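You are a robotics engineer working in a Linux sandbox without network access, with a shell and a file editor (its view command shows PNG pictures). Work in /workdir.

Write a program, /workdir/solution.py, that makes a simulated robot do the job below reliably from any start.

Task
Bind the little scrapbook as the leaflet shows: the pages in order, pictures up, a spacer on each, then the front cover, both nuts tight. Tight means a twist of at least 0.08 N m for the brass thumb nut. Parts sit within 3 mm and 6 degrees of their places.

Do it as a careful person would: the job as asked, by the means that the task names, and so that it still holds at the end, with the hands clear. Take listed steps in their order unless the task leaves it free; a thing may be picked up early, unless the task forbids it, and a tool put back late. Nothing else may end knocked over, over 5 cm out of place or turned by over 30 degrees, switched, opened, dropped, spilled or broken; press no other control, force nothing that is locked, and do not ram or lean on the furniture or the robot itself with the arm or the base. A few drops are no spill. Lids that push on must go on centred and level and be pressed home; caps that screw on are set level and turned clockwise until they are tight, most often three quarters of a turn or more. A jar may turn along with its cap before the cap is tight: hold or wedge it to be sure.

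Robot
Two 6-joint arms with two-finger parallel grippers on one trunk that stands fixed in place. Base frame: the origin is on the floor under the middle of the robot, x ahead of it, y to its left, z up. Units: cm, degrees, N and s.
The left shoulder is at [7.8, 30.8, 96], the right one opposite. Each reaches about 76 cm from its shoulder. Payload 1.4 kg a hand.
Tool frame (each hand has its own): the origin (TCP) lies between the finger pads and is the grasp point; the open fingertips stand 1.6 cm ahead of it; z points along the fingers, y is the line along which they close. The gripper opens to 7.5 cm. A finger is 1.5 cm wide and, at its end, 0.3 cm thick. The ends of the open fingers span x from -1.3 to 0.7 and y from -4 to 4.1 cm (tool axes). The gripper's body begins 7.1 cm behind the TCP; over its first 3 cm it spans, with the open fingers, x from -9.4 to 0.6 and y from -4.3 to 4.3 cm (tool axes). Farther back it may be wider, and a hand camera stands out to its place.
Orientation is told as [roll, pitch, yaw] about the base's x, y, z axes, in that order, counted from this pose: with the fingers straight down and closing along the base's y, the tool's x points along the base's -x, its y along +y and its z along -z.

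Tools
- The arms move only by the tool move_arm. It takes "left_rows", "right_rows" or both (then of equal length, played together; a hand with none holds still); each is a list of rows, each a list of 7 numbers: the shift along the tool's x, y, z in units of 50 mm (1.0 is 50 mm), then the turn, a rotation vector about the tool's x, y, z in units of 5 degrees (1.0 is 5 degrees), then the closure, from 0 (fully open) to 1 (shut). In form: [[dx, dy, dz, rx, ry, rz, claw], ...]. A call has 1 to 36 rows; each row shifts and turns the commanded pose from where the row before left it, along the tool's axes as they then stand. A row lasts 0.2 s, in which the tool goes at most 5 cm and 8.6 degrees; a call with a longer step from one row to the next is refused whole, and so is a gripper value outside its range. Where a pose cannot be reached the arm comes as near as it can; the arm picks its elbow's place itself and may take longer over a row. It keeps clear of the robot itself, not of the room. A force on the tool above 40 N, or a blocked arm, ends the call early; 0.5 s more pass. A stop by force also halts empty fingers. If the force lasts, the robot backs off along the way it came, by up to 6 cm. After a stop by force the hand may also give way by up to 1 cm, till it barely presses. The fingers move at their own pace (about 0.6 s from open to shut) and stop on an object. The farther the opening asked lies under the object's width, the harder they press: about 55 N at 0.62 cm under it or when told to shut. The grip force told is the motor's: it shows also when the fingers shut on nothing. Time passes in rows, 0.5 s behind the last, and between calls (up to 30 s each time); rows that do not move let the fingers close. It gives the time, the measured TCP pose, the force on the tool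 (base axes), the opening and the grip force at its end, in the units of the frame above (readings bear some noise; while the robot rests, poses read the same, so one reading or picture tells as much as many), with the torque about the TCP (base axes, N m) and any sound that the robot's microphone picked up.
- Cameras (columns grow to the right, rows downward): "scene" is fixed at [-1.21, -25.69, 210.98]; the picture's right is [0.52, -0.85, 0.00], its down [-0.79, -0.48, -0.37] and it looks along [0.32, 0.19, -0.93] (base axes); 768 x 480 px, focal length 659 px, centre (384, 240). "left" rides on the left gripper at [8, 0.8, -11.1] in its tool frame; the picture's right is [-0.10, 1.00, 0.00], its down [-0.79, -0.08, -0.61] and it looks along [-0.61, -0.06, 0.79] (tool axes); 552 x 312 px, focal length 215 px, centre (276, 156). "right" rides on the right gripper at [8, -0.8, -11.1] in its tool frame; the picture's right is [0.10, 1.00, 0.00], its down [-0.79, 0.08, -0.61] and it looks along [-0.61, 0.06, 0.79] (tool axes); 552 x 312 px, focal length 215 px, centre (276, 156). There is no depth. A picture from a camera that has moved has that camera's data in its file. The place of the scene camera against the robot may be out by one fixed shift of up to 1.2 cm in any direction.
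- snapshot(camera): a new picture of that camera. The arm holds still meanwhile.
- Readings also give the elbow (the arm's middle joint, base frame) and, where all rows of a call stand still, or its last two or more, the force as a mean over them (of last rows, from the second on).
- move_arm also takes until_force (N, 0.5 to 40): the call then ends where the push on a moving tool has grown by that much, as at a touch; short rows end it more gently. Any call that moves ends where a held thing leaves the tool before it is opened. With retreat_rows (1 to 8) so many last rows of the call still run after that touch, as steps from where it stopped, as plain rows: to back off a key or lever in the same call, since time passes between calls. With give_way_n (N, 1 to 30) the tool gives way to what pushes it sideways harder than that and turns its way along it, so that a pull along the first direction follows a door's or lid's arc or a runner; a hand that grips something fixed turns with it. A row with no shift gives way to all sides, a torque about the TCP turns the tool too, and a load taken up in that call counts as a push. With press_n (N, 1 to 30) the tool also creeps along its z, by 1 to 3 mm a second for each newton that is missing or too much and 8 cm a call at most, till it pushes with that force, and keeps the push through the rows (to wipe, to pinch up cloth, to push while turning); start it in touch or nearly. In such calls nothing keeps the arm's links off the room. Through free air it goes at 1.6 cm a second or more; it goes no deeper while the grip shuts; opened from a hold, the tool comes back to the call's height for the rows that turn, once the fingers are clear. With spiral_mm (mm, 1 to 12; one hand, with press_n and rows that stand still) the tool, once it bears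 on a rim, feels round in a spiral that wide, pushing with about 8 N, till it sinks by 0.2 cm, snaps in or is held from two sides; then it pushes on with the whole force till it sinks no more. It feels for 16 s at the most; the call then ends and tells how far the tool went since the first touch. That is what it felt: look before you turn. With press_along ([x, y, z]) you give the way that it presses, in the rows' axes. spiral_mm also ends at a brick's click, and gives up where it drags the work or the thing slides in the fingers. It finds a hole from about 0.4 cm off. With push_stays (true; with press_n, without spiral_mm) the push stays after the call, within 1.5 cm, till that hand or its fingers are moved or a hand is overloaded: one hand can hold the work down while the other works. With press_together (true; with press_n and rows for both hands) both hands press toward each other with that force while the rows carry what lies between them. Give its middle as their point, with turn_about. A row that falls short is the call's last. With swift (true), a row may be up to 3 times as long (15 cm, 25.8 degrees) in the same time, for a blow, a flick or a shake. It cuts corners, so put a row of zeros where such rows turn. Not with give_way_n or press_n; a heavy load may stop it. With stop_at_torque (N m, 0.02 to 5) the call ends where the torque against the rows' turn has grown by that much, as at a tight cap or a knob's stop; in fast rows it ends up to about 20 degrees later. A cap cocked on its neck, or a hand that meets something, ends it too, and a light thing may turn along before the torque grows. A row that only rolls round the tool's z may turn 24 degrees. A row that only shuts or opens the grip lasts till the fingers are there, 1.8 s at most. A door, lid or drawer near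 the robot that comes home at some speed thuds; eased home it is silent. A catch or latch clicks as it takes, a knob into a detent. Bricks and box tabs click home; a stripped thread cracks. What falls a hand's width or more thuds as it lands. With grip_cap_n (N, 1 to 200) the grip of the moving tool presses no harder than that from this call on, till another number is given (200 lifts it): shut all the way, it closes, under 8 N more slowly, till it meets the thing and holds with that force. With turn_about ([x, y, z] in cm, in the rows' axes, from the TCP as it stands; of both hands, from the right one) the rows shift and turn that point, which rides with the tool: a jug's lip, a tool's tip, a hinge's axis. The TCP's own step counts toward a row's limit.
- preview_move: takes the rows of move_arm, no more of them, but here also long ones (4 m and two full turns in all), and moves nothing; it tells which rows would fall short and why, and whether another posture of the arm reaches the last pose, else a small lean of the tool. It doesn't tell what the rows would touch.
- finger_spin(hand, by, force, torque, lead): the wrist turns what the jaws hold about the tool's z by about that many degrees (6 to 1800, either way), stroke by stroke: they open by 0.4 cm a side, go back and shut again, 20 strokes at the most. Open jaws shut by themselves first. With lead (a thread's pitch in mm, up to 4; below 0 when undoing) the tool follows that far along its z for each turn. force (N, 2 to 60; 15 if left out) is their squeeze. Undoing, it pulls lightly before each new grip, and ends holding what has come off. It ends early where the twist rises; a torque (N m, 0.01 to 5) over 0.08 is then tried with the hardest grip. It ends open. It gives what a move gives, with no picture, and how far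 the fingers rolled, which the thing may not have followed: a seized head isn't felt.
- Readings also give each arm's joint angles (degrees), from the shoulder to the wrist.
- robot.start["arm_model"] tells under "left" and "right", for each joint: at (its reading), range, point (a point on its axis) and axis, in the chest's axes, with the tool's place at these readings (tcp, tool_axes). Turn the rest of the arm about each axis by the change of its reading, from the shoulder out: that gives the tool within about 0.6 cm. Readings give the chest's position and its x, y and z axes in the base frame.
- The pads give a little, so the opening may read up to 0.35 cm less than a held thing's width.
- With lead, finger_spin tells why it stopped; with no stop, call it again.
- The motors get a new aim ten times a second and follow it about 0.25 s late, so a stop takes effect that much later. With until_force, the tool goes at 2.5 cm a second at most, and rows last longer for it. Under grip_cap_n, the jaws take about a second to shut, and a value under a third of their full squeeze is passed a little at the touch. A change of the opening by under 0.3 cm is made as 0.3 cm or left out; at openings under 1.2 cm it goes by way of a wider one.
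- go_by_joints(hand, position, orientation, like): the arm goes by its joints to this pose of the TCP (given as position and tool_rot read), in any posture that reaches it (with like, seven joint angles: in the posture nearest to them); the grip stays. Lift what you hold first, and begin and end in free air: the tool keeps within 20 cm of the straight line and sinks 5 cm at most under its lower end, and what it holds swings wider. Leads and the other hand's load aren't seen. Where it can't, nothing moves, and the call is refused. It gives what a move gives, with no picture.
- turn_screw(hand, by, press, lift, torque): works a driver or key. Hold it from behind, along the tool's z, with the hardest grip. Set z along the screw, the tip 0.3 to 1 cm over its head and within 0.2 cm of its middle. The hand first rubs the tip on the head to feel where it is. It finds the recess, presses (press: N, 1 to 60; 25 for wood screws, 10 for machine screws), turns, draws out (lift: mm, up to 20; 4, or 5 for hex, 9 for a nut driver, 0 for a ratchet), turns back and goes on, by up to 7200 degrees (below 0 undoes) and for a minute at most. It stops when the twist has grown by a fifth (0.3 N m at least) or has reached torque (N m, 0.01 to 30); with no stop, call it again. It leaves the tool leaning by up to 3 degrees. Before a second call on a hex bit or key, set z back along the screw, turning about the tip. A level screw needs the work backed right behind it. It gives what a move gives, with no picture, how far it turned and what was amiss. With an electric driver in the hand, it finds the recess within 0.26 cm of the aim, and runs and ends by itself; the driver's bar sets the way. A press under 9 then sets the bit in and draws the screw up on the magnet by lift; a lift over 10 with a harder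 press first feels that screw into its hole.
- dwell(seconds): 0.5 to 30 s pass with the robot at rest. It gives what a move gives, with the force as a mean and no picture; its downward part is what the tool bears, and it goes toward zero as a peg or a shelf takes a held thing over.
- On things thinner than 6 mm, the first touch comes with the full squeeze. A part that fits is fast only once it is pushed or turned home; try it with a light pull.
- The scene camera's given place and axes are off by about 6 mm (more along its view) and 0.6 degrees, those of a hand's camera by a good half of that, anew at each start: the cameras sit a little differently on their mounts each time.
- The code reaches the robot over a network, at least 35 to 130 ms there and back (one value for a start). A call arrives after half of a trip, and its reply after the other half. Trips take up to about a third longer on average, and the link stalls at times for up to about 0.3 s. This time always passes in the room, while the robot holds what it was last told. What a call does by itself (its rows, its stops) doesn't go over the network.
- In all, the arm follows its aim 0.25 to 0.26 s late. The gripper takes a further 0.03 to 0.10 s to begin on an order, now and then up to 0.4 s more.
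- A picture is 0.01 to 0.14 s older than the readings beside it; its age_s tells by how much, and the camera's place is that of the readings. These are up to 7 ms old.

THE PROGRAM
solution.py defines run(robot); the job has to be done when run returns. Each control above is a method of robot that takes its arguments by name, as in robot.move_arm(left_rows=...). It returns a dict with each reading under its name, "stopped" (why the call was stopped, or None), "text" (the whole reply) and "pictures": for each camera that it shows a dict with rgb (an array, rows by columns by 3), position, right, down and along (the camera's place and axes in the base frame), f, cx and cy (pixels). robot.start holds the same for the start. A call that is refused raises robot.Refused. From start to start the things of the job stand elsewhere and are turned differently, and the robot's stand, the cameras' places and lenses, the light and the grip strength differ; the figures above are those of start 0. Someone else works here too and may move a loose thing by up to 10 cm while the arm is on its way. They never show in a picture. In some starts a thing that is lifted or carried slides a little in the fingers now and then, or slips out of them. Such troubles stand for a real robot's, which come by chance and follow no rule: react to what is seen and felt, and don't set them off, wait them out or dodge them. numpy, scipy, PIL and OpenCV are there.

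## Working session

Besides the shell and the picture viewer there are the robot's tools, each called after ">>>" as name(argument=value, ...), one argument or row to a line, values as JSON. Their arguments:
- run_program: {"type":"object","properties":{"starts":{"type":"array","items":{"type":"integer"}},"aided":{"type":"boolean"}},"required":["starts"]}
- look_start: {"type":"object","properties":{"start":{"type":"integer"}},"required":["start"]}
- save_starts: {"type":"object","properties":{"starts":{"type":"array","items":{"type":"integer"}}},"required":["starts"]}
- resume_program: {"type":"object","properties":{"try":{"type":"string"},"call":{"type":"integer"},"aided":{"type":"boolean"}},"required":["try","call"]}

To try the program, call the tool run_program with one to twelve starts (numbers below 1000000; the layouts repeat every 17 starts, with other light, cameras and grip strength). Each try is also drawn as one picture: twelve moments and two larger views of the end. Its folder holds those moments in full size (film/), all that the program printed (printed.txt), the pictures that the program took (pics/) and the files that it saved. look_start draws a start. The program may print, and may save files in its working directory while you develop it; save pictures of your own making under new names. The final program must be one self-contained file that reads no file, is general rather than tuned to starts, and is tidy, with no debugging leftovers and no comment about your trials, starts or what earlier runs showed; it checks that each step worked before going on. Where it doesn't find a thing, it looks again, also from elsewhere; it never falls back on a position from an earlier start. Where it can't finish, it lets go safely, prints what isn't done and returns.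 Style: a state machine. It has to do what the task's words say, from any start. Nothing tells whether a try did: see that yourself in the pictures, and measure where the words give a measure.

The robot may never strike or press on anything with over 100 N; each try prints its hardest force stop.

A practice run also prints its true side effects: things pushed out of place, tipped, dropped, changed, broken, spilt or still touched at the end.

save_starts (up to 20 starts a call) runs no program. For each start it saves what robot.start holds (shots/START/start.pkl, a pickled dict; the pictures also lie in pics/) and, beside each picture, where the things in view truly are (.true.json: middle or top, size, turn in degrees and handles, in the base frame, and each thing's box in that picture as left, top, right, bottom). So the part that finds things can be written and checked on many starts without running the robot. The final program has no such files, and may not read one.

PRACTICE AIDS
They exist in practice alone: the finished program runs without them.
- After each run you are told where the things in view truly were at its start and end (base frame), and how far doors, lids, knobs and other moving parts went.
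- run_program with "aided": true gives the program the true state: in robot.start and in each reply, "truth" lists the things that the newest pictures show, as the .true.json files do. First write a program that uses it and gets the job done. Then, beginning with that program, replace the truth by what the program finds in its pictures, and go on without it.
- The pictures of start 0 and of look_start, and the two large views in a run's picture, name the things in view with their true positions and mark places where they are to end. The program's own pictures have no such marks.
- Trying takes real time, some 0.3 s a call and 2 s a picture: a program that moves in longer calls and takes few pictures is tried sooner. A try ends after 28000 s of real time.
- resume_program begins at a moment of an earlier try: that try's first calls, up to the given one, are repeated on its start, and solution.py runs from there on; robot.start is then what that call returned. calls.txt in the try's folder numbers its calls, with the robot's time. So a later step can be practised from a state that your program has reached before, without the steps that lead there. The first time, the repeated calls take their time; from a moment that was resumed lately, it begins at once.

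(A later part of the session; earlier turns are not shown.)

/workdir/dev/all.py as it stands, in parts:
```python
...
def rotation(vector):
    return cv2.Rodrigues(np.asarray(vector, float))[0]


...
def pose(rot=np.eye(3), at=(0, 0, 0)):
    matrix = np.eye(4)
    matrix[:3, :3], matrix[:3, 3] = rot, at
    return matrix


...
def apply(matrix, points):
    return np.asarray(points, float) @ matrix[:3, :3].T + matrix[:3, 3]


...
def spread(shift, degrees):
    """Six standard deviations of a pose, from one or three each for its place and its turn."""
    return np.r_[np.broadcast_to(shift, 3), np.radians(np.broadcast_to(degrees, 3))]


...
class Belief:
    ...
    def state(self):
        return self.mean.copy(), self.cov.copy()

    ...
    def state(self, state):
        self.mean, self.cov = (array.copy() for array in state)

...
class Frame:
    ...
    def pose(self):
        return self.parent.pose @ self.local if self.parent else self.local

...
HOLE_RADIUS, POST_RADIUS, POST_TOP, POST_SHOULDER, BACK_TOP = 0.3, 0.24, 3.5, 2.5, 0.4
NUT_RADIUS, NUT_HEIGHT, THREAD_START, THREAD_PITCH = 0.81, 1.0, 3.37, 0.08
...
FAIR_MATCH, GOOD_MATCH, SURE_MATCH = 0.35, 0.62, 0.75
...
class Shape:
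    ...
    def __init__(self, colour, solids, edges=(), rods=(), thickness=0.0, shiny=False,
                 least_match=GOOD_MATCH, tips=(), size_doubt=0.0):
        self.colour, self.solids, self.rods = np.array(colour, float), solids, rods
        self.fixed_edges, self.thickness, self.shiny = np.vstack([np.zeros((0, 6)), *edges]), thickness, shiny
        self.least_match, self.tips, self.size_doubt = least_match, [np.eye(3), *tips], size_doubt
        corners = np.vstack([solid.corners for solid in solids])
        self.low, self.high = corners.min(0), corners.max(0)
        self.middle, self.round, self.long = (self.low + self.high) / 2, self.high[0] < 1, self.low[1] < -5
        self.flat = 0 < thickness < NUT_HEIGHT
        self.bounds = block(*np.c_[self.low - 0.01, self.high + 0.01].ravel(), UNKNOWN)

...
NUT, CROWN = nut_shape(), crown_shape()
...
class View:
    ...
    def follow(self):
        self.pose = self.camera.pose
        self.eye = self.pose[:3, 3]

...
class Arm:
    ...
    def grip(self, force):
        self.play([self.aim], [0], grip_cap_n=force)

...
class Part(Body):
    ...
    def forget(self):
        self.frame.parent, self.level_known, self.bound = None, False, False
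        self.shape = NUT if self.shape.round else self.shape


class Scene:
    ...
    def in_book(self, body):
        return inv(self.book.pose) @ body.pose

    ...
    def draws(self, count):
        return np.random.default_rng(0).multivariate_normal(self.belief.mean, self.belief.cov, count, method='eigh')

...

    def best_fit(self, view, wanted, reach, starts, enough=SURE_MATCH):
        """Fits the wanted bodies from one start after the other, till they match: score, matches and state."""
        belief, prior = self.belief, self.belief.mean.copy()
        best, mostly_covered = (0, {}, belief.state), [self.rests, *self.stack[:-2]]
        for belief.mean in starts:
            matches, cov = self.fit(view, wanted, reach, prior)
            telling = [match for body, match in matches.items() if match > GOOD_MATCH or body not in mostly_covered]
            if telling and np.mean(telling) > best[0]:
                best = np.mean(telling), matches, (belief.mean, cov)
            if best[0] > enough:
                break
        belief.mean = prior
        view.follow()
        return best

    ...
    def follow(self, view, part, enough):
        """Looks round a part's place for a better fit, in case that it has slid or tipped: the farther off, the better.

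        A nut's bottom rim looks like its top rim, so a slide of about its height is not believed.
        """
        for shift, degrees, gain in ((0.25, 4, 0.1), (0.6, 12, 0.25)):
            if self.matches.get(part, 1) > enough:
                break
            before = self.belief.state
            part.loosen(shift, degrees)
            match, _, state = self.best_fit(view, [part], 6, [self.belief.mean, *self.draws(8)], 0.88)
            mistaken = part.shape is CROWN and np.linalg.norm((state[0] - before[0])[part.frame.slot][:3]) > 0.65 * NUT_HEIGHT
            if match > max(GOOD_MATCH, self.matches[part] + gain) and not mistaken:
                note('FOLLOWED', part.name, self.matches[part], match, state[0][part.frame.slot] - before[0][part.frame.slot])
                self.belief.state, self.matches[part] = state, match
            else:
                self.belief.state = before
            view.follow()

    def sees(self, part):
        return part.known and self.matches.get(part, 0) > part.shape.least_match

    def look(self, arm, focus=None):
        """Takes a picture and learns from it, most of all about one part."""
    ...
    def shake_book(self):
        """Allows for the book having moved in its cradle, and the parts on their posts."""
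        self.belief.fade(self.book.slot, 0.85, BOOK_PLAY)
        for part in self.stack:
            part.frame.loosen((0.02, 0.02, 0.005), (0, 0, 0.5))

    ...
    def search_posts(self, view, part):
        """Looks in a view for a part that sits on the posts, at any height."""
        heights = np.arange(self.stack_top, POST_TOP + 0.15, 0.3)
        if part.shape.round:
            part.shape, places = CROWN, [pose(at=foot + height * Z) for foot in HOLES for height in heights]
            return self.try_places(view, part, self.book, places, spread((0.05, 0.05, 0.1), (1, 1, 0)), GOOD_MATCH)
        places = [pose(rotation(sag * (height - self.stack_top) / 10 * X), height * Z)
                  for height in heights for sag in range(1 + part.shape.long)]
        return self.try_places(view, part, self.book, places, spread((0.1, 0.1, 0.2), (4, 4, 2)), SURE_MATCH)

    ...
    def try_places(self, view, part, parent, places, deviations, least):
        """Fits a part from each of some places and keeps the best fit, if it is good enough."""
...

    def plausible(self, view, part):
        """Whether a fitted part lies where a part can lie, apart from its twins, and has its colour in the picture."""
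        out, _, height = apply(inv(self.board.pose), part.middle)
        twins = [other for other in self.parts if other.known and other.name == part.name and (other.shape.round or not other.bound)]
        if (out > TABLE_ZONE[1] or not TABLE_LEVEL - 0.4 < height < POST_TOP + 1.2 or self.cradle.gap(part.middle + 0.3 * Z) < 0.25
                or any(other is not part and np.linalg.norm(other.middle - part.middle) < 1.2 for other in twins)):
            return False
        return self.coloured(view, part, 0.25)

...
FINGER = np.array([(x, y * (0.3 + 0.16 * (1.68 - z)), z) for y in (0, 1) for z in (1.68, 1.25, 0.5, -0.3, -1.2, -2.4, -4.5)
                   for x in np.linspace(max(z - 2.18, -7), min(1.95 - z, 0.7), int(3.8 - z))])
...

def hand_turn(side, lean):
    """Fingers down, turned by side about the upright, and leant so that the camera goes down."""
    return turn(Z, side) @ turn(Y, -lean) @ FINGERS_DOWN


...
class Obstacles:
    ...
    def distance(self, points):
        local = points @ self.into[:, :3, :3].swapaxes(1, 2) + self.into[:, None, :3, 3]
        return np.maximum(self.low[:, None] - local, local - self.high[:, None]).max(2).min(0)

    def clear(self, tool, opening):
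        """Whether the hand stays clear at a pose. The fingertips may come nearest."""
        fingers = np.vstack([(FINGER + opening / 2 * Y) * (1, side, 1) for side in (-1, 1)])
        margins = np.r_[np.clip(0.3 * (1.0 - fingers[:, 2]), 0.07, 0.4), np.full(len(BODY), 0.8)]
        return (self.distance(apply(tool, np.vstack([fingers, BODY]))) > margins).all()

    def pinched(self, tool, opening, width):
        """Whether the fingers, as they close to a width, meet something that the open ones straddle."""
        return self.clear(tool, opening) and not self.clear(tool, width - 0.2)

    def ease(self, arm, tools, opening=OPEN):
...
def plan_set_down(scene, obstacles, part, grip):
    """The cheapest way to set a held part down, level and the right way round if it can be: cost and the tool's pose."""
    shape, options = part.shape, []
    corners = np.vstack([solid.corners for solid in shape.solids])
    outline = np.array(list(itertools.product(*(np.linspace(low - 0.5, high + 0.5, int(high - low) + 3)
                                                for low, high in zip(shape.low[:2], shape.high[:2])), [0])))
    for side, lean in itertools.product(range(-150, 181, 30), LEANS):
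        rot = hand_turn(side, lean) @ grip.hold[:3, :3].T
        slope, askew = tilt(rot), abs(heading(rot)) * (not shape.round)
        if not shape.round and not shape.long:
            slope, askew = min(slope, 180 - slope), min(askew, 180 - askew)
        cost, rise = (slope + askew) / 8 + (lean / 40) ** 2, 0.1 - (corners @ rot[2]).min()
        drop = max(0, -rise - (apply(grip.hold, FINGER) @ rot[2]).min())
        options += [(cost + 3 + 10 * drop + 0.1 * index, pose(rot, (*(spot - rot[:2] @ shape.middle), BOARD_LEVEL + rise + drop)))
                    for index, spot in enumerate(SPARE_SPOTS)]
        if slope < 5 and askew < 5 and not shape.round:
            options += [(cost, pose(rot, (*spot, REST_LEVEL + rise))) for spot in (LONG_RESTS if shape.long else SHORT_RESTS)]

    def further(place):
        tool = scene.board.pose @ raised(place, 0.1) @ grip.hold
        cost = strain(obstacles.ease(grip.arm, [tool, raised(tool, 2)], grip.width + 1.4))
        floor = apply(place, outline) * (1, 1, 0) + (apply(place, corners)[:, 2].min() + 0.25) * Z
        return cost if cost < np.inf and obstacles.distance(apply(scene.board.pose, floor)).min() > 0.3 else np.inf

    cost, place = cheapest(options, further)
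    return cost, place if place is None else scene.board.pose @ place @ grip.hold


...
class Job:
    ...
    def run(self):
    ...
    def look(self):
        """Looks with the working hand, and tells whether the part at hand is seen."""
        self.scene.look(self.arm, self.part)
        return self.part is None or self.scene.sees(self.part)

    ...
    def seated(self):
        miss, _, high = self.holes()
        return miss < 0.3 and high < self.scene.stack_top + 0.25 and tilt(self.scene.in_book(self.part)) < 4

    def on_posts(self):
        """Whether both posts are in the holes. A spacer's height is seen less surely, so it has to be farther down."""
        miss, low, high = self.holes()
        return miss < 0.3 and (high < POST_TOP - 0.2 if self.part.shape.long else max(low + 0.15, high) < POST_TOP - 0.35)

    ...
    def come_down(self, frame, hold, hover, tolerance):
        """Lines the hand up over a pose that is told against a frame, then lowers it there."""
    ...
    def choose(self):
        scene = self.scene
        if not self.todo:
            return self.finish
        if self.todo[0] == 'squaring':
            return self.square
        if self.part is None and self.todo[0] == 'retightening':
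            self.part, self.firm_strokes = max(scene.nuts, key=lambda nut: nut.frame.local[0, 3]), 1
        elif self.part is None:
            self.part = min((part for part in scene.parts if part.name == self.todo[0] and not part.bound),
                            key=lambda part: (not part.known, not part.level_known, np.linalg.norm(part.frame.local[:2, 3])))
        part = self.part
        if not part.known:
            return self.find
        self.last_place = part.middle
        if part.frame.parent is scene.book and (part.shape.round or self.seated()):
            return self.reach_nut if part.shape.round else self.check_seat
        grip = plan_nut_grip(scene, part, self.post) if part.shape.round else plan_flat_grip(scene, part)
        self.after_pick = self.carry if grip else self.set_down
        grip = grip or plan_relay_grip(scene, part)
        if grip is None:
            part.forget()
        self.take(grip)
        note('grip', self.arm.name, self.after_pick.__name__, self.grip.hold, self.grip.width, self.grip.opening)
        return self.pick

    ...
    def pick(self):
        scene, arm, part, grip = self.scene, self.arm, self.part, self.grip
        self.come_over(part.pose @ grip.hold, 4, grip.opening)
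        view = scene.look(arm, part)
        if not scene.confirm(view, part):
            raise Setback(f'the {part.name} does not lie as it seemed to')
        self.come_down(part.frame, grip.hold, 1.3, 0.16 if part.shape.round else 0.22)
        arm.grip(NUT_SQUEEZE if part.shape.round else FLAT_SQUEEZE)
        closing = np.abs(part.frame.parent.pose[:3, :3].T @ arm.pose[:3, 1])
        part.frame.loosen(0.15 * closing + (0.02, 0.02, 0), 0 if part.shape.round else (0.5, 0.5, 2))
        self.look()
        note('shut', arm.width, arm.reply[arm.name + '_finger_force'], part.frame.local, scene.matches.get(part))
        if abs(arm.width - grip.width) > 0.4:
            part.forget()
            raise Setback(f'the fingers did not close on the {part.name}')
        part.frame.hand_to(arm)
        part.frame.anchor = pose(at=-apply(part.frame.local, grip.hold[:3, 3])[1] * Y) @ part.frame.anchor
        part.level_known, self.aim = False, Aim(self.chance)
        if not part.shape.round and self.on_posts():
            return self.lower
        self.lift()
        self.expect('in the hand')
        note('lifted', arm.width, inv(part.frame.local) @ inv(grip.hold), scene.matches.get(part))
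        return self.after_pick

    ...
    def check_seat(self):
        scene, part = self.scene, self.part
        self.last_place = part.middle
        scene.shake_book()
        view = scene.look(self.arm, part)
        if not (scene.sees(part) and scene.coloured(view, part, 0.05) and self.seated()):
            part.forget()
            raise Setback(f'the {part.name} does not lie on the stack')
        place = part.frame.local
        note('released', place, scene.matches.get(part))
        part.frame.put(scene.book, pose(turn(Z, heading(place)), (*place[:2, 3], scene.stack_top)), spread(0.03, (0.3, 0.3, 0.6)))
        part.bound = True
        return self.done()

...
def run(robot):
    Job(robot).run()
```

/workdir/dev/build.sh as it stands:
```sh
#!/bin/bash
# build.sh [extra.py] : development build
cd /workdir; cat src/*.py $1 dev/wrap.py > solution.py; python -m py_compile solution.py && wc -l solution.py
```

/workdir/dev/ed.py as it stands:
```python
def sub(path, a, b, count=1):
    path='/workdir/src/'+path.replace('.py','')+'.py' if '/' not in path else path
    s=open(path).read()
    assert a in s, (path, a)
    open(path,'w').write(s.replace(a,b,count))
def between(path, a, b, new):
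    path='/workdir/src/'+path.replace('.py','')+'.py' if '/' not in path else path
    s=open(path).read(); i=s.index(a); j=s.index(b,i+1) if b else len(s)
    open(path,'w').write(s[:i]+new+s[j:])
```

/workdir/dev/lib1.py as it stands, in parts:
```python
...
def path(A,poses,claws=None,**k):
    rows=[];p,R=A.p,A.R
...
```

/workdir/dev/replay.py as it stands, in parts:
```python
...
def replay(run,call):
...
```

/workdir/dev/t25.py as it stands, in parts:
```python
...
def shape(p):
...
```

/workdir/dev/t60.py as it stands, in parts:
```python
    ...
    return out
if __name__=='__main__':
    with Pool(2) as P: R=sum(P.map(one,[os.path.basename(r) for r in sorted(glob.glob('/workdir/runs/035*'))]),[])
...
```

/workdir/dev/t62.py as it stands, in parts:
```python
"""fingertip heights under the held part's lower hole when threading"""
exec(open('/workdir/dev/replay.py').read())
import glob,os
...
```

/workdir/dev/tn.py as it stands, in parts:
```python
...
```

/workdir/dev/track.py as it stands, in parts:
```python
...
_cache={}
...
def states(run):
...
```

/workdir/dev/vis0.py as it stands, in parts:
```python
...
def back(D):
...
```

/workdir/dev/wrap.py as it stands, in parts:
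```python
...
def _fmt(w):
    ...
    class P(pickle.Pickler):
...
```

```bash
cd /workdir; export OMP_NUM_THREADS=1 OPENBLAS_NUM_THREADS=1; python3 - <<'E'
exec(open('/workdir/dev/ed.py').read())
sub('c_models','''        corners = np.vstack([solid.corners for solid in solids])
        self.low, self.high = corners.min(0), corners.max(0)
''','''        self.corners = np.vstack([solid.corners for solid in solids])
        self.low, self.high = self.corners.min(0), self.corners.max(0)
''')
sub('g_plan','''    shape, options = part.shape, []
    corners = np.vstack([solid.corners for solid in shape.solids])
''','''    shape, corners, options = part.shape, part.shape.corners, []
''')
sub('g_plan','''    def clear(self, tool, opening):
        """Whether the hand stays clear at a pose. The fingertips may come nearest."""
        fingers = np.vstack([(FINGER + opening / 2 * Y) * (1, side, 1) for side in (-1, 1)])
''','''    def clear(self, tool, opening):
        """Whether the hand stays clear at a pose. The fingertips may come nearest."""
        fingers = both_fingers(opening)
''')
sub('g_plan','''        return self.clear(tool, opening) and not self.clear(tool, width - 0.2)
''','''        before, after = (self.distance(apply(tool, both_fingers(gap))) for gap in (opening, width - 0.2))
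        return ((after < 0.07) & (before > after + 0.1)).any()
''')
sub('g_plan','''def hand_turn(side, lean):''','''def both_fingers(opening):
    return np.vstack([(FINGER + opening / 2 * Y) * (1, side, 1) for side in (-1, 1)])


def hand_turn(side, lean):''')
sub('f_scene','''    def best_fit(self, view, wanted, reach, starts, enough=SURE_MATCH):''','''    def best_fit(self, view, wanted, reach, starts, enough=SURE_MATCH, possible=lambda: True):''')
sub('f_scene','''            if telling and np.mean(telling) > best[0]:''','''            if telling and np.mean(telling) > best[0] and possible():''')
sub('f_scene','''        for shift, degrees, gain in ((0.25, 4, 0.1), (0.6, 12, 0.25)):''','''        place, farthest = part.middle, 0.65 * NUT_HEIGHT if part.shape is CROWN else np.inf

        def possible():
            return np.linalg.norm(part.middle - place) < farthest and not self.sunk(part)

        for shift, degrees, gain in ((0.25, 4, 0.1), (0.6, 12, 0.25)):''')
sub('f_scene','''*self.draws(8)], 0.88)
            mistaken = part.shape is CROWN and np.linalg.norm((state[0] - before[0])[part.frame.slot][:3]) > 0.65 * NUT_HEIGHT
            if match > max(GOOD_MATCH, self.matches[part] + gain) and not mistaken:''','''*self.draws(8)], 0.88, possible)
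            if match > max(GOOD_MATCH, self.matches[part] + gain):''')
sub('f_scene','''    def plausible(self, view, part):''','''    def sunk(self, part):
        """Whether a part, as it is believed to lie, would reach into the book."""
        points = apply(self.in_book(part), 0.85 * part.shape.corners + 0.15 * part.shape.middle)
        over = ((points > self.back.shape.low) & (points < self.back.shape.high))[:, :2].all(1)
        return (points[over, 2] < self.stack_top - 0.15).any()

    def plausible(self, view, part):''')
sub('f_scene','''                or any(other is not part and np''','''                or self.sunk(part) or any(other is not part and np''')
sub('h_job','''        if part.frame.parent is scene.book and (part.shape.round or self.seated()):
            return self.reach_nut if part.shape.round else self.check_seat
''','''        if part.shape.round and part.frame.parent is scene.book:
            return self.reach_nut
        if not part.shape.round and self.seated():
            return self.check_seat
''')
sub('h_job','''        place = part.frame.local
        note('released\'''','''        place = scene.in_book(part)
        note('released\'''')
sub('h_job','''        self.come_down(part.frame, grip.hold, 1.3, 0.16 if part.shape.round else 0.22)
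''','''        hanging = self.on_posts()
        self.come_down(part.frame, grip.hold, 1.3, 0.16 if part.shape.round else 0.22)
''')
sub('h_job','''        if not part.shape.round and self.on_posts():''','''        if not part.shape.round and (hanging or self.on_posts()):''')
E
echo > dev/x.py; dev/build.sh dev/x.py; cat > dev/t64.py <<'E'
"""replays states and prints notes: t64.py RUN call [call...]"""
exec(open('/workdir/dev/replay.py').read())
def note(*w): print('  ',r.i,*[_fmt(x) for x in w])
for c in sys.argv[2:]:
    job,r=replay(sys.argv[1],int(c));print(c,job.state.__name__)
    try: print('  ->',job.state().__name__)
    except (End,Setback) as e: print('  end',repr(e))
E
python3 dev/t64.py 044_start200060 252 321 326 2>&1 | cut -c1-150
```

```text
2155 solution.py
252 check_seat
   253 holes [-0.04 0.04 1.64] 0.01 0.70 -0.70
   253 released [-0.04 0.04 1.64 -0.49 -0.08 0.09] 0.70
  -> choose
321 check_seat
   322 holes [-0.02 0.03 2.13] 0.03 0.74 -1.00
   322 released [-0.02 0.03 2.13 0.10 -0.47 0.91] 0.74
  -> choose
326 find
   328 FOUND spacer 0.71 [-0.70 -0.37 3.16 24.19 3.74 2.27] 24.48 11
   328 FOUND spacer 0.80 [-1.44 -0.92 4.21 9.86 7.79 2.46] 12.57 11
   328 scan True []
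  -> inspect
```

```bash
cd /workdir; export OMP_NUM_THREADS=1 OPENBLAS_NUM_THREADS=1; cat > dev/t65.py <<'E'
"""search_posts for the seated part (true) and for the next one (false), with a low threshold"""
exec(open('/workdir/dev/replay.py').read())
import glob,os
from multiprocessing import Pool
def search(sc,view,p):
    heights=np.arange(sc.stack_top,POST_TOP+.15,.3)
    places=[pose(rotation(sag*(h-sc.stack_top)/10*X),h*Z) for h in heights for sag in range(1+p.shape.long)]
    return (round(sc.matches[p],2),round(sc.in_book(p)[2,3]-sc.stack_top,1)) if sc.try_places(view,p,sc.book,places,spread((.1,.1,.2),(4,4,2)),.5) else (0,0)
def one(run):
    out=[]
    for c,s,*n in states(run):
        if s!='check_seat': continue
        job,r=replay(run,c);sc=job.scene;p=job.part;sc.shake_book();view=sc.look(job.arm,p)
        if not(sc.sees(p) and job.seated()): continue
        st,a=sc.belief.state,p.frame.anchor;p.forget();t=search(sc,view,p)
        sc.belief.state=st;p.frame.parent,p.frame.anchor,p.bound=sc.book,a,True;view.follow()
        q=[x for x in sc.parts if x.name==job.todo[1] and not x.bound][0];f=(0,0)
        if not q.shape.round: q.forget();f=search(sc,view,q)
        out.append((run[-2:],c,p.name[:3],t,f))
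    return out
if __name__=='__main__':
    with Pool(2) as P: R=sum(P.map(one,[os.path.basename(r) for r in sorted(glob.glob('/workdir/runs/044*'))]),[])
    print(len(R))
    for r in R:
        if r[3][0]<.8 or abs(r[3][1])>.2 or r[4][0]>0: print(*r[:3],*map(float,r[3]),'|',*map(float,r[4]))
E
timeout 570 python3 dev/t65.py
```

```text
90
60 99 spa 0.79 0.1 | 0.0 0.0
60 252 spa 0.67 0.0 | 0.0 0.0
60 321 spa 0.75 0.0 | 0.0 0.0
69 315 fro 0.96 0.3 | 0.0 0.0
```

```bash
cd /workdir; export OMP_NUM_THREADS=1 OPENBLAS_NUM_THREADS=1; python3 - <<'E'
exec(open('/workdir/dev/ed.py').read())
sub('f_scene','''spread((0.1, 0.1, 0.2), (4, 4, 2)), SURE_MATCH)''','''spread((0.1, 0.1, 0.2), (4, 4, 2)), GOOD_MATCH)''')
E
dev/build.sh dev/x.py; python3 dev/t64.py 044_start200060 326 2>&1 | cut -c1-150;  python3 dev/tn.py 044_start200064 330 392 nut 'course|scan|merit' | cut -c1-125 | head -48
```

```text
2155 solution.py
326 find
   328 FOUND spacer 0.73 [-0.03 -0.04 2.35 -3.09 2.64 2.48] 4.08 6
   328 scan True []
  -> inspect
330 shut 1.50 36.20 [1.69 -32.15 -1.01 -.25 .34 .00] .89 | [  1.7 -32.1  -0.5] y-90 t0 bk t0
332 lifted 1.50 [.07 .05 -.16 .13 -.09 .42] .83 | [  0.7 -31.9  -0.3] y-90 t2 bk t0
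332 STATE carry nut | [  0.7 -31.9  -0.3] y-90 t2 bk t0
335 STATE set_nut nut | [1.1 0.8 6.4] y-39 t0 bk t0
337 holes [.05 -.07 4.01] .00 .92 -.60 | [ 1.8 -0.   4.5] y-41 t0 bk t0
339 holes [-.03 .06 3.93] .00 .92 .20 | [1.7 0.1 4.4] y-40 t0 bk t0
341 holes [.04 .07 4.03] .00 .92 .00 | [1.8 0.1 4.5] y-41 t0 bk t0
343 holes [.02 .09 4.23] .00 .92 .50 | [1.7 0.2 4.7] y-40 t0 bk t0
345 holes [.04 .06 4.32] .00 .92 -.20 | [1.8 0.1 4.8] y-40 t0 bk t0
347 holes [.05 -.05 3.84] .00 .92 -.50 | [ 1.8 -0.   4.3] y-40 t0 bk t0
347 push 1.07 [.00 .00 .00] 0 | [ 1.8 -0.   4.3] y-40 t0 bk t0
349 holes [.30 .07 3.50] .00 .96 1.50 | [2.  0.1 4. ] y-40 t1 bk t0
349 STATE start_thread nut | [2.  0.1 4. ] y-40 t1 bk t0
350 twist 111.77 1.50 False .01 | [ 2.1 -0.9  3.7] y-151 t3 bk t0
351 holes [.35 -.93 3.24] .00 .79 .40 | [ 2.1 -0.9  3.8] y-151 t3 bk t0
352 twist -11.71 1.50 False -.02 | [ 3.  -0.2  3.6] y-40 t3 bk t0
352 SETBACK the nut has not caught its thread | [ 3.  -0.2  3.6] y-40 t3 bk t0
352 STATE recover nut | [ 3.  -0.2  3.6] y-40 t3 bk t0
353 holes [1.45 -.38 3.13] .00 .79 -1.10 | [ 3.  -0.2  3.6] y-40 t3 bk t0
356 STATE carry nut | [ 2.6 -0.4  5.5] y-40 t2 bk t0
359 STATE set_nut nut | [1.7 0.3 7.4] y-40 t1 bk t0
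361 holes [.18 -.05 4.40] .00 .92 .10 | [ 1.8 -0.1  4.9] y-41 t1 bk t0
361 holes [.06 -.12 4.40] .00 .92 .10 | [ 1.8 -0.1  4.9] y-41 t1 bk t0
363 holes [-.15 -.20 3.71] .00 .88 -1.50 | [ 1.4 -0.2  4.2] y-40 t2 bk t0
363 holes [-.27 -.27 3.71] .00 .88 -1.50 | [ 1.4 -0.2  4.2] y-40 t2 bk t0
365 holes [.13 -.09 4.04] .00 .92 .40 | [ 1.7 -0.1  4.5] y-41 t1 bk t0
365 holes [.01 -.16 4.04] .00 .92 .40 | [ 1.7 -0.1  4.5] y-41 t1 bk t0
367 holes [-.00 -.07 3.97] .00 .92 -1.00 | [ 1.6 -0.1  4.4] y-40 t1 bk t0
367 holes [-.12 -.14 3.97] .00 .92 -1.00 | [ 1.6 -0.1  4.4] y-40 t1 bk t0
367 push 1.20 [.00 .00 .00] 0 | [ 1.6 -0.1  4.4] y-40 t1 bk t0
369 holes [.17 .09 3.74] .00 .96 .20 | [1.9 0.1 4.2] y-40 t1 bk t0
369 push .60 [.00 .00 .00] 0 | [1.9 0.1 4.2] y-40 t1 bk t0
371 holes [.32 .16 3.52] .00 .96 3.60 | [2.  0.2 4. ] y-40 t1 bk t0
371 STATE start_thread nut | [2.  0.2 4. ] y-40 t1 bk t0
372 twist 101.08 1.50 False .01 | [ 2.2 -0.9  3.7] y-141 t2 bk t0
373 holes [.46 -.94 3.19] .00 .79 -.60 | [ 2.2 -0.9  3.7] y-141 t2 bk t0
374 twist -10.45 1.50 False .02 | [2.6 0.6 3.5] y-40 t2 bk t0
374 SETBACK the nut has not caught its thread | [2.6 0.6 3.5] y-40 t2 bk t0
374 STATE recover nut | [2.6 0.6 3.5] y-40 t2 bk t0
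375 holes [1.32 .12 3.12] .00 .79 .10 | [2.6 0.6 3.5] y-40 t2 bk t0
378 STATE carry nut | [2.2 0.7 6. ] y-40 t1 bk t0
381 STATE set_nut nut | [1.4 0.4 6.4] y-40 t1 bk t0
383 holes [.41 -.42 4.31] .00 .92 -.90 | [ 2.1 -0.5  4.8] y-40 t1 bk t0
383 holes [.29 -.54 4.31] .00 .92 -.90 | [ 2.1 -0.5  4.8] y-40 t1 bk t0
385 holes [.01 .02 4.16] .00 .92 .10 | [ 1.7 -0.   4.6] y-40 t2 bk t0
385 holes [-.11 -.10 4.16] .00 .92 .10 | [ 1.7 -0.   4.6] y-40 t2 bk t0
385 push 1.39 [.00 .00 .00] 0 | [ 1.7 -0.   4.6] y-40 t2 bk t0
387 holes [.02 -.03 3.39] .00 .79 2.50 | [1.9 0.1 3.9] y-40 t2 bk t2
```

```bash
cd /workdir; export OMP_NUM_THREADS=1 OPENBLAS_NUM_THREADS=1; python3 dev/tn.py 044_start200067 332 376 nut 'course|scan|merit' | cut -c1-125 | head -34; python3 dev/tn.py 044_start200069 552 570 nut 'course|scan|merit' | cut -c1-100 | head -12;  python3 dev/tn.py 044_start200067 270 310 spacer 'course|scan|merit' | cut -c1-125 | head -30
```

```text
332 down [.03 -.10 .05] 1.00 | [  1.7 -32.2  -0.5] y-90 t0 bk t0
334 shut 1.51 34.00 [1.67 -32.15 -1.01 -.16 .30 .00] 1.00 | [  1.6 -32.1  -0.5] y-90 t0 bk t0
336 lifted 1.51 [.08 .04 -.14 .09 -.34 .34] 1.00 | [  0.7 -31.9  -0.3] y-90 t3 bk t0
336 STATE carry nut | [  0.7 -31.9  -0.3] y-90 t3 bk t0
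339 STATE set_nut nut | [ 2.  -0.2  7.1] y-52 t1 bk t0
341 holes [.14 -.22 4.14] .00 .70 -.30 | [ 1.9 -0.1  4.6] y-51 t0 bk t0
343 holes [-.16 .01 3.99] .00 .74 -1.30 | [1.6 0.1 4.5] y-51 t0 bk t0
345 holes [-.07 -.06 4.24] .00 .70 -.60 | [ 1.7 -0.   4.7] y-51 t0 bk t0
347 holes [-.12 -.06 3.93] .00 .70 -.40 | [ 1.7 -0.   4.4] y-51 t0 bk t0
349 SETBACK the nut is not seen in the hand | [1.8 0.2 4.7] y-51 t0 bk t0
349 STATE recover nut | [1.8 0.2 4.7] y-51 t0 bk t0
350 holes [-.05 .19 4.42] .00 .35 -.60 | [1.8 0.2 4.7] y-51 t1 bk t0
353 STATE carry nut | [1.6 0.1 6. ] y-51 t0 bk t0
356 SETBACK the nut is not seen in the hand | [1.6 0.1 5.8] y-51 t1 bk t0
356 STATE recover nut | [1.6 0.1 5.8] y-51 t1 bk t0
357 holes [-.26 .07 5.55] .00 .35 .00 | [1.6 0.1 5.8] y-51 t1 bk t0
360 FOLLOWED nut .26 .75 [.05 -.01 .11 -.00 -.00 .00] | [1.8 0.2 6.9] y-51 t0 bk t0
360 STATE carry nut | [1.8 0.2 6.9] y-51 t0 bk t0
363 STATE set_nut nut | [ 1.6 -0.   5.7] y-51 t1 bk t0
365 holes [.13 -.03 4.20] .00 .68 -.30 | [1.9 0.1 4.6] y-51 t0 bk t0
367 holes [-.00 .08 4.06] .00 .56 -.10 | [1.8 0.2 4.5] y-51 t0 bk t0
369 holes [-.11 .08 3.80] .00 .56 -.20 | [1.6 0.2 4.2] y-51 t1 bk t0
369 push 1.03 [.00 .00 .00] 0 | [1.6 0.2 4.2] y-51 t1 bk t0
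371 holes [.02 .15 3.60] .00 .52 -.30 | [1.8 0.2 4. ] y-51 t1 bk t0
371 push .60 [.00 .00 .00] 0 | [1.8 0.2 4. ] y-51 t1 bk t0
373 holes [.04 .18 3.57] .00 .56 4.20 | [1.8 0.3 4. ] y-51 t1 bk t0
373 STATE start_thread nut | [1.8 0.3 4. ] y-51 t1 bk t0
374 twist 8.32 1.51 False .07 | [ 1.7 -0.   3.9] y-130 t0 bk t0
375 FOLLOWED nut .57 .91 [.04 -.01 .08 -.00 -.01 .00] | [ 1.7 -0.   3.9] y-130 t0 bk t0
375 holes [.08 -.12 3.35] .00 .91 -.20 | [ 1.7 -0.   3.9] y-130 t0 bk t0
553 STATE check_tight nut | [1.8 0.1 3.4] y-45 t0 bk t0
555 SETBACK the nut is not seen on its post | [1.8 0.1 3.4] y-45 t0 bk t0
555 STATE recover nut | [1.8 0.1 3.4] y-45 t0 bk t0
559 STATE find nut | [1.8 0.1 3.4] y-45 t0 bk t0
561 STATE inspect nut | [1.8 0.1 3.4] y-45 t0 bk t0
561 STATE choose nut | [1.8 0.1 3.4] y-45 t0 bk t0
561 STATE reach_nut nut | [1.8 0.1 3.4] y-45 t0 bk t0
561 strokes right (9.0, -4.0) 4.00 [1.80 .01 2.86 1.46 .06 .00] | [1.8 0.1 3.4] y-45 t0 bk t0
565 STATE regrip nut | [1.8 0.1 3.4] y-45 t0 bk t0
567 back [.10 .10 -.10] [1.80 .01 2.86] .79 | [1.8 0.1 3.4] y-45 t0 bk t0
567 STATE stroke nut | [1.8 0.1 3.4] y-45 t0 bk t0
568 twist 17.23 1.50 True -.06 | [ 1.8 -0.   3.4] y-47 t0 bk t0
271 holes [.06 -.03 2.85] .20 .89 1.50 | [0.  0.1 2.9] y90 t4 bk t0
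271 STATE lower spacer | [0.  0.1 2.9] y90 t4 bk t0
271 push .40 [-.06 .03 -.00] 0 | [0.  0.1 2.9] y90 t4 bk t0
273 holes [.06 -.03 2.86] .21 .91 3.10 | [0.  0.1 2.9] y90 t4 bk t0
273 push 0 [-.11 .06 -.00] 4 | [0.  0.1 2.9] y90 t4 bk t0
275 holes [.07 -.02 2.88] .25 .94 2.90 | [0.1 0.1 2.9] y90 t4 bk t0
277 STATE check_seat spacer | [0.1 0.1 2.7] y90 t1 bk t0
278 FOLLOWED spacer .36 .91 [.31 1.36 -.37 .05 .04 .07] | [0.1 0.1 2.7] y90 t1 bk t0
278 holes [.31 1.36 1.73] .12 .91 -.50 | [0.1 0.1 2.7] y90 t1 bk t0
278 SETBACK the spacer does not lie on the stack | [0.1 0.1 2.7] y90 t1 bk t0
278 STATE recover spacer | [0.1 0.1 2.7] y90 t1 bk t0
282 STATE find spacer | [0.1 0.1 2.7] y90 t1 bk t0
284 FOUND spacer .98 [.06 .09 2.61 -1.25 .09 .94] 1.26 6 | [0.1 0.1 2.7] y90 t1 bk t0
284 STATE inspect spacer | [0.1 0.1 2.7] y90 t1 bk t0
284 STATE choose spacer | [0.1 0.1 2.7] y90 t1 bk t0
284 holes [.06 .09 2.61] .01 .98 .40 | [0.1 0.1 2.7] y90 t1 bk t0
284 grip right carry [.00 -.65 1.37 -105.85 105.85 35.68] 5.60 7.50 | [0.1 0.1 2.7] y90 t1 bk t0
284 STATE pick spacer | [0.1 0.1 2.7] y90 t1 bk t0
289 hover [-.12 .26 -.14] .98 | [0.1 0.1 2.7] y90 t1 bk t0
291 hover [.09 .03 .14] .98 | [0.1 0.1 2.7] y90 t1 bk t0
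293 down [.10 -.03 -.14] .82 | [0.1 0.1 2.7] y90 t1 bk t0
295 FOLLOWED spacer .18 .94 [-.12 -.05 -.47 -.03 .01 .01] | [-0.1 -0.   2.3] y90 t0 bk t0
295 shut 5.57 12.00 [-.05 .06 2.13 -1.95 .40 1.48] .94 | [-0.1 -0.   2.3] y90 t0 bk t0
295 holes [-.04 .06 2.13] .03 .94 -.60 | [-0.1 -0.   2.3] y90 t0 bk t0
295 STATE lower spacer | [-0.1 -0.   2.3] y90 t0 bk t0
297 STATE check_seat spacer | [0.  0.1 2.3] y90 t0 bk t0
298 holes [-.03 .01 2.15] .01 .91 -.30 | [0.  0.1 2.3] y90 t0 bk t0
298 released [-.03 .01 2.15 .41 -.10 .24] .91 | [0.  0.1 2.3] y90 t0 bk t0
298 STATE choose None | [0.  0.1 2.3] y90 t0 bk t0
298 grip right carry [.00 -.04 1.62 -12.93 -12.93 -12.75] 5.80 7.50 | [0.  0.1 2.3] y90 t0 bk t0
```

```bash
cd /workdir; export OMP_NUM_THREADS=1 OPENBLAS_NUM_THREADS=1; cat > dev/t66.py <<'E'
"""true turn of each nut (against the back) in its last strokes, and its change after them"""
import glob,pickle,sys,numpy as np
for d in sorted(glob.glob('/workdir/runs/'+sys.argv[1]+'*')):
    L=pickle.load(open(d+'/log.pkl','rb'));N=[l.split() for l in open(d+'/notes.txt') if l[:1].isdigit()]
    def yaws(c):
        t=L[c]['res'].get('truth') or [];b=[x for x in t if 'back' in x['name']]
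        return {int(x['centre'][0]>b[0]['centre'][0]):x['yaw']-b[0]['yaw'] for x in t if 'nut' in x['name'] and x['centre'][2]>78 and b}
    w=lambda a:int((a+180)%360-180);out=[];tw=[];last={}
    for n in N:
        if n[2]=='twist': tw.append(n)
        if n[2]=='tight':
            k=0 if len(out)==1 else 1;s=[]
            for m in tw[-3:] if len(out)<2 else tw[-1:]:
                c=int(m[0]);a,b=yaws(c-1),yaws(c+1)
                s.append(f"{w(a[k]-b[k]) if k in a and k in b else '?'}({m[5][0]} {m[6]})")
            last[k]=yaws(int(n[0])).get(k);out.append(' '.join(s))
    e=yaws(len(L)-2)
    print(d[-2:],' | '.join(out),'| after',[w(last[k]-e[k]) for k in last if k in e and last[k] is not None])
E
python3 dev/t66.py 044
```

```text
57 83(F 0.21) 5(T -0.06) 0(T -0.09) | 130(F 0.04) 106(T -0.09) 0(T -0.13) | 0(T -0.05) | after [-1, 0]
59 129(F 0.05) 88(T -0.03) 0(T -0.06) | -180(F 0.11) 11(T -0.08) 2(T -0.07) | 0(T -0.08) | after [0, 1]
60  | after []
61 129(F 0.05) 95(T -0.07) 0(T -0.14) | 179(F 0.17) 1(T -0.08) 0(T -0.06) | 1(T -0.09) | after [0, 0]
63 179(F 0.04) 122(T -0.02) 1(T -0.11) | 178(F 0.15) 5(T -0.12) -2(T -0.14) | 1(T -0.08) | after [-1, 1]
64 114(F 0.13) 3(T -0.14) 0(T -0.12) | 150(F -0.01) 59(T -0.12) 3(T -0.08) | -1(T -0.12) | after [0, 0]
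66 101(F 0.07) 60(T -0.11) 1(T -0.12) | 131(F 0.00) 107(T -0.03) 0(T -0.17) | 0(T -0.12) | after [0, 0]
67 110(F 0.10) 41(T -0.12) 2(T -0.06) | 140(F 0.04) 76(T -0.03) 0(T -0.07) | 0(T -0.08) | after [0, -1]
69 120(F 0.08) 25(T -0.06) 0(T -0.16) | 149(F 0.00) 53(T -0.13) 6(T -0.05) | 2(T -0.06) | after [-1, -1]
72 179(F 0.04) 95(T -0.11) 0(T -0.02) | -180(F 0.03) 57(T -0.07) 0(T -0.09) | 0(T -0.08) | after [0, 0]
```

```bash
cd /workdir; ls; wc -l src/*.py; cat dev/build.sh; cat dev/wrap.py
```

```text
__pycache__
dev
old
pics
runs
shots
solution.py
src
start0
v
    84 src/a_geom.py
    80 src/b_belief.py
   241 src/c_models.py
   262 src/d_vision.py
   246 src/e_arm.py
   376 src/f_scene.py
   240 src/g_plan.py
   555 src/h_job.py
  2084 total
#!/bin/bash
# build.sh [extra.py] : development build
cd /workdir; cat src/*.py $1 dev/wrap.py > solution.py; python -m py_compile solution.py && wc -l solution.py


# ================= development wrapper (not part of the final program)
import pickle, time, traceback, io, os
_LOG = []; _NOTES = []; _T = [0.0]; _JOB = [None]; _STATES = {}; _BASE = [0]
def _fmt(w):
    if isinstance(w, np.ndarray):
        if w.shape == (4, 4): w = np.r_[w[:3, 3], np.degrees(Rotation.from_matrix(w[:3, :3]).as_rotvec())]
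        return '[' + ' '.join(f'{x:.2f}' for x in w.ravel()) + ']'
    if isinstance(w, (float, np.floating)): return f'{w:.2f}'
    return str(w)
def _shapes(scene):
    return [b.shape for b in scene.fixture + scene.parts + [f for a in scene.arms for f in a.fingers + [a.palm]] if not getattr(b.shape, 'round', 0) or b not in scene.parts] + [NUT, CROWN]
def _dump(job):
    ids = {id(s): i for i, s in enumerate(_shapes(job.scene))}
    class P(pickle.Pickler):
        def persistent_id(s, o):
            if o is job.robot: return ('robot', 0)
            if isinstance(o, type) and globals().get(o.__name__) is o and o.__module__ == Job.__module__: return ('cls', o.__name__)
            if id(o) in ids: return ('shape', ids[id(o)])
            if isinstance(o, np.ndarray) and o.dtype == np.uint8 and o.ndim == 3: return ('none', 0)
    f = io.BytesIO(); P(f).dump(job); return f.getvalue()
def _load(data, robot, first):
    class R: start = first
    shapes = _shapes(Scene(R))
    class U(pickle.Unpickler):
        def persistent_load(s, p):
            return dict(robot=lambda: robot, cls=lambda: globals()[p[1]], shape=lambda: shapes[p[1]], none=lambda: None)[p[0]]()
    job = U(io.BytesIO(data)).load()
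    fresh = Job(R)
    for old, new in [(job, fresh), (job.scene, fresh.scene), *zip(job.scene.arms, fresh.scene.arms), *zip(job.scene.parts, fresh.scene.parts)]:
        for k, v in new.__dict__.items(): old.__dict__.setdefault(k, v)
    return job
def note(*words):
    call = _BASE[0] + len(_LOG) - 1
    if words[0] == 'STATE' and _JOB[0] is not None: _STATES[call] = _dump(_JOB[0])
    if words[0] == 'holes' and _NOTES and _NOTES[-1].split(' ', 2)[2] == ' '.join(_fmt(w) for w in words): return
    _NOTES.append(f'{call} {_T[0]:.0f}s ' + ' '.join(_fmt(w) for w in words))
class _Logged:
    def __init__(s, robot):
        s.r, s.start, s.Refused = robot, robot.start, robot.Refused
        _LOG.append(dict(name='start', args={}, res=robot.start))
    def __getattr__(s, n):
        def f(**k):
            try: r = getattr(s.r, n)(**k)
            except s.Refused as e:
                _LOG.append(dict(name=n, args=k, res=None, refused=str(e))); note('REFUSED', n, str(e)[:200]); raise
            _T[0] = r.get('time_s', _T[0])
            _LOG.append(dict(name=n, args=k, res=r)); return r
        return f
def run(robot):
    t = time.time(); live = type(robot).__name__ != 'Replay'; first = robot.start
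    try:
        logged = _Logged(robot); resume = globals().get('RESUME')
        if callable(resume): resume = resume(robot)
        if resume:
            saved = pickle.load(open(f'/workdir/runs/{resume[0]}/states.pkl', 'rb')); first = saved['first']
            _JOB[0] = _load(saved[resume[1]], logged, first); _BASE[0] = resume[1]
        else: _JOB[0] = Job(logged)
        globals().get('experiment', Job.run)(_JOB[0])
    except Exception:
        _NOTES.append(traceback.format_exc()); print(traceback.format_exc()[-600:])
    finally:
        if live:
            for entry in _LOG[1:]:
                for picture in ((entry['res'] or {}).get('pictures') or {}).values():
                    picture['rgb'] = cv2.imencode('.png', picture['rgb'])[1]
            pickle.dump(_LOG, open('log.pkl', 'wb')); open('notes.txt', 'w').write('\n'.join(_NOTES) + '\n')
            pickle.dump(dict(_STATES, first=first), open('states.pkl', 'wb'))
            print('real', round(time.time() - t), 'sim', _T[0], 'calls', len(_LOG), 'todo', len(_JOB[0].todo), 'setbacks', sum('SETBACK' in n for n in _NOTES))
```

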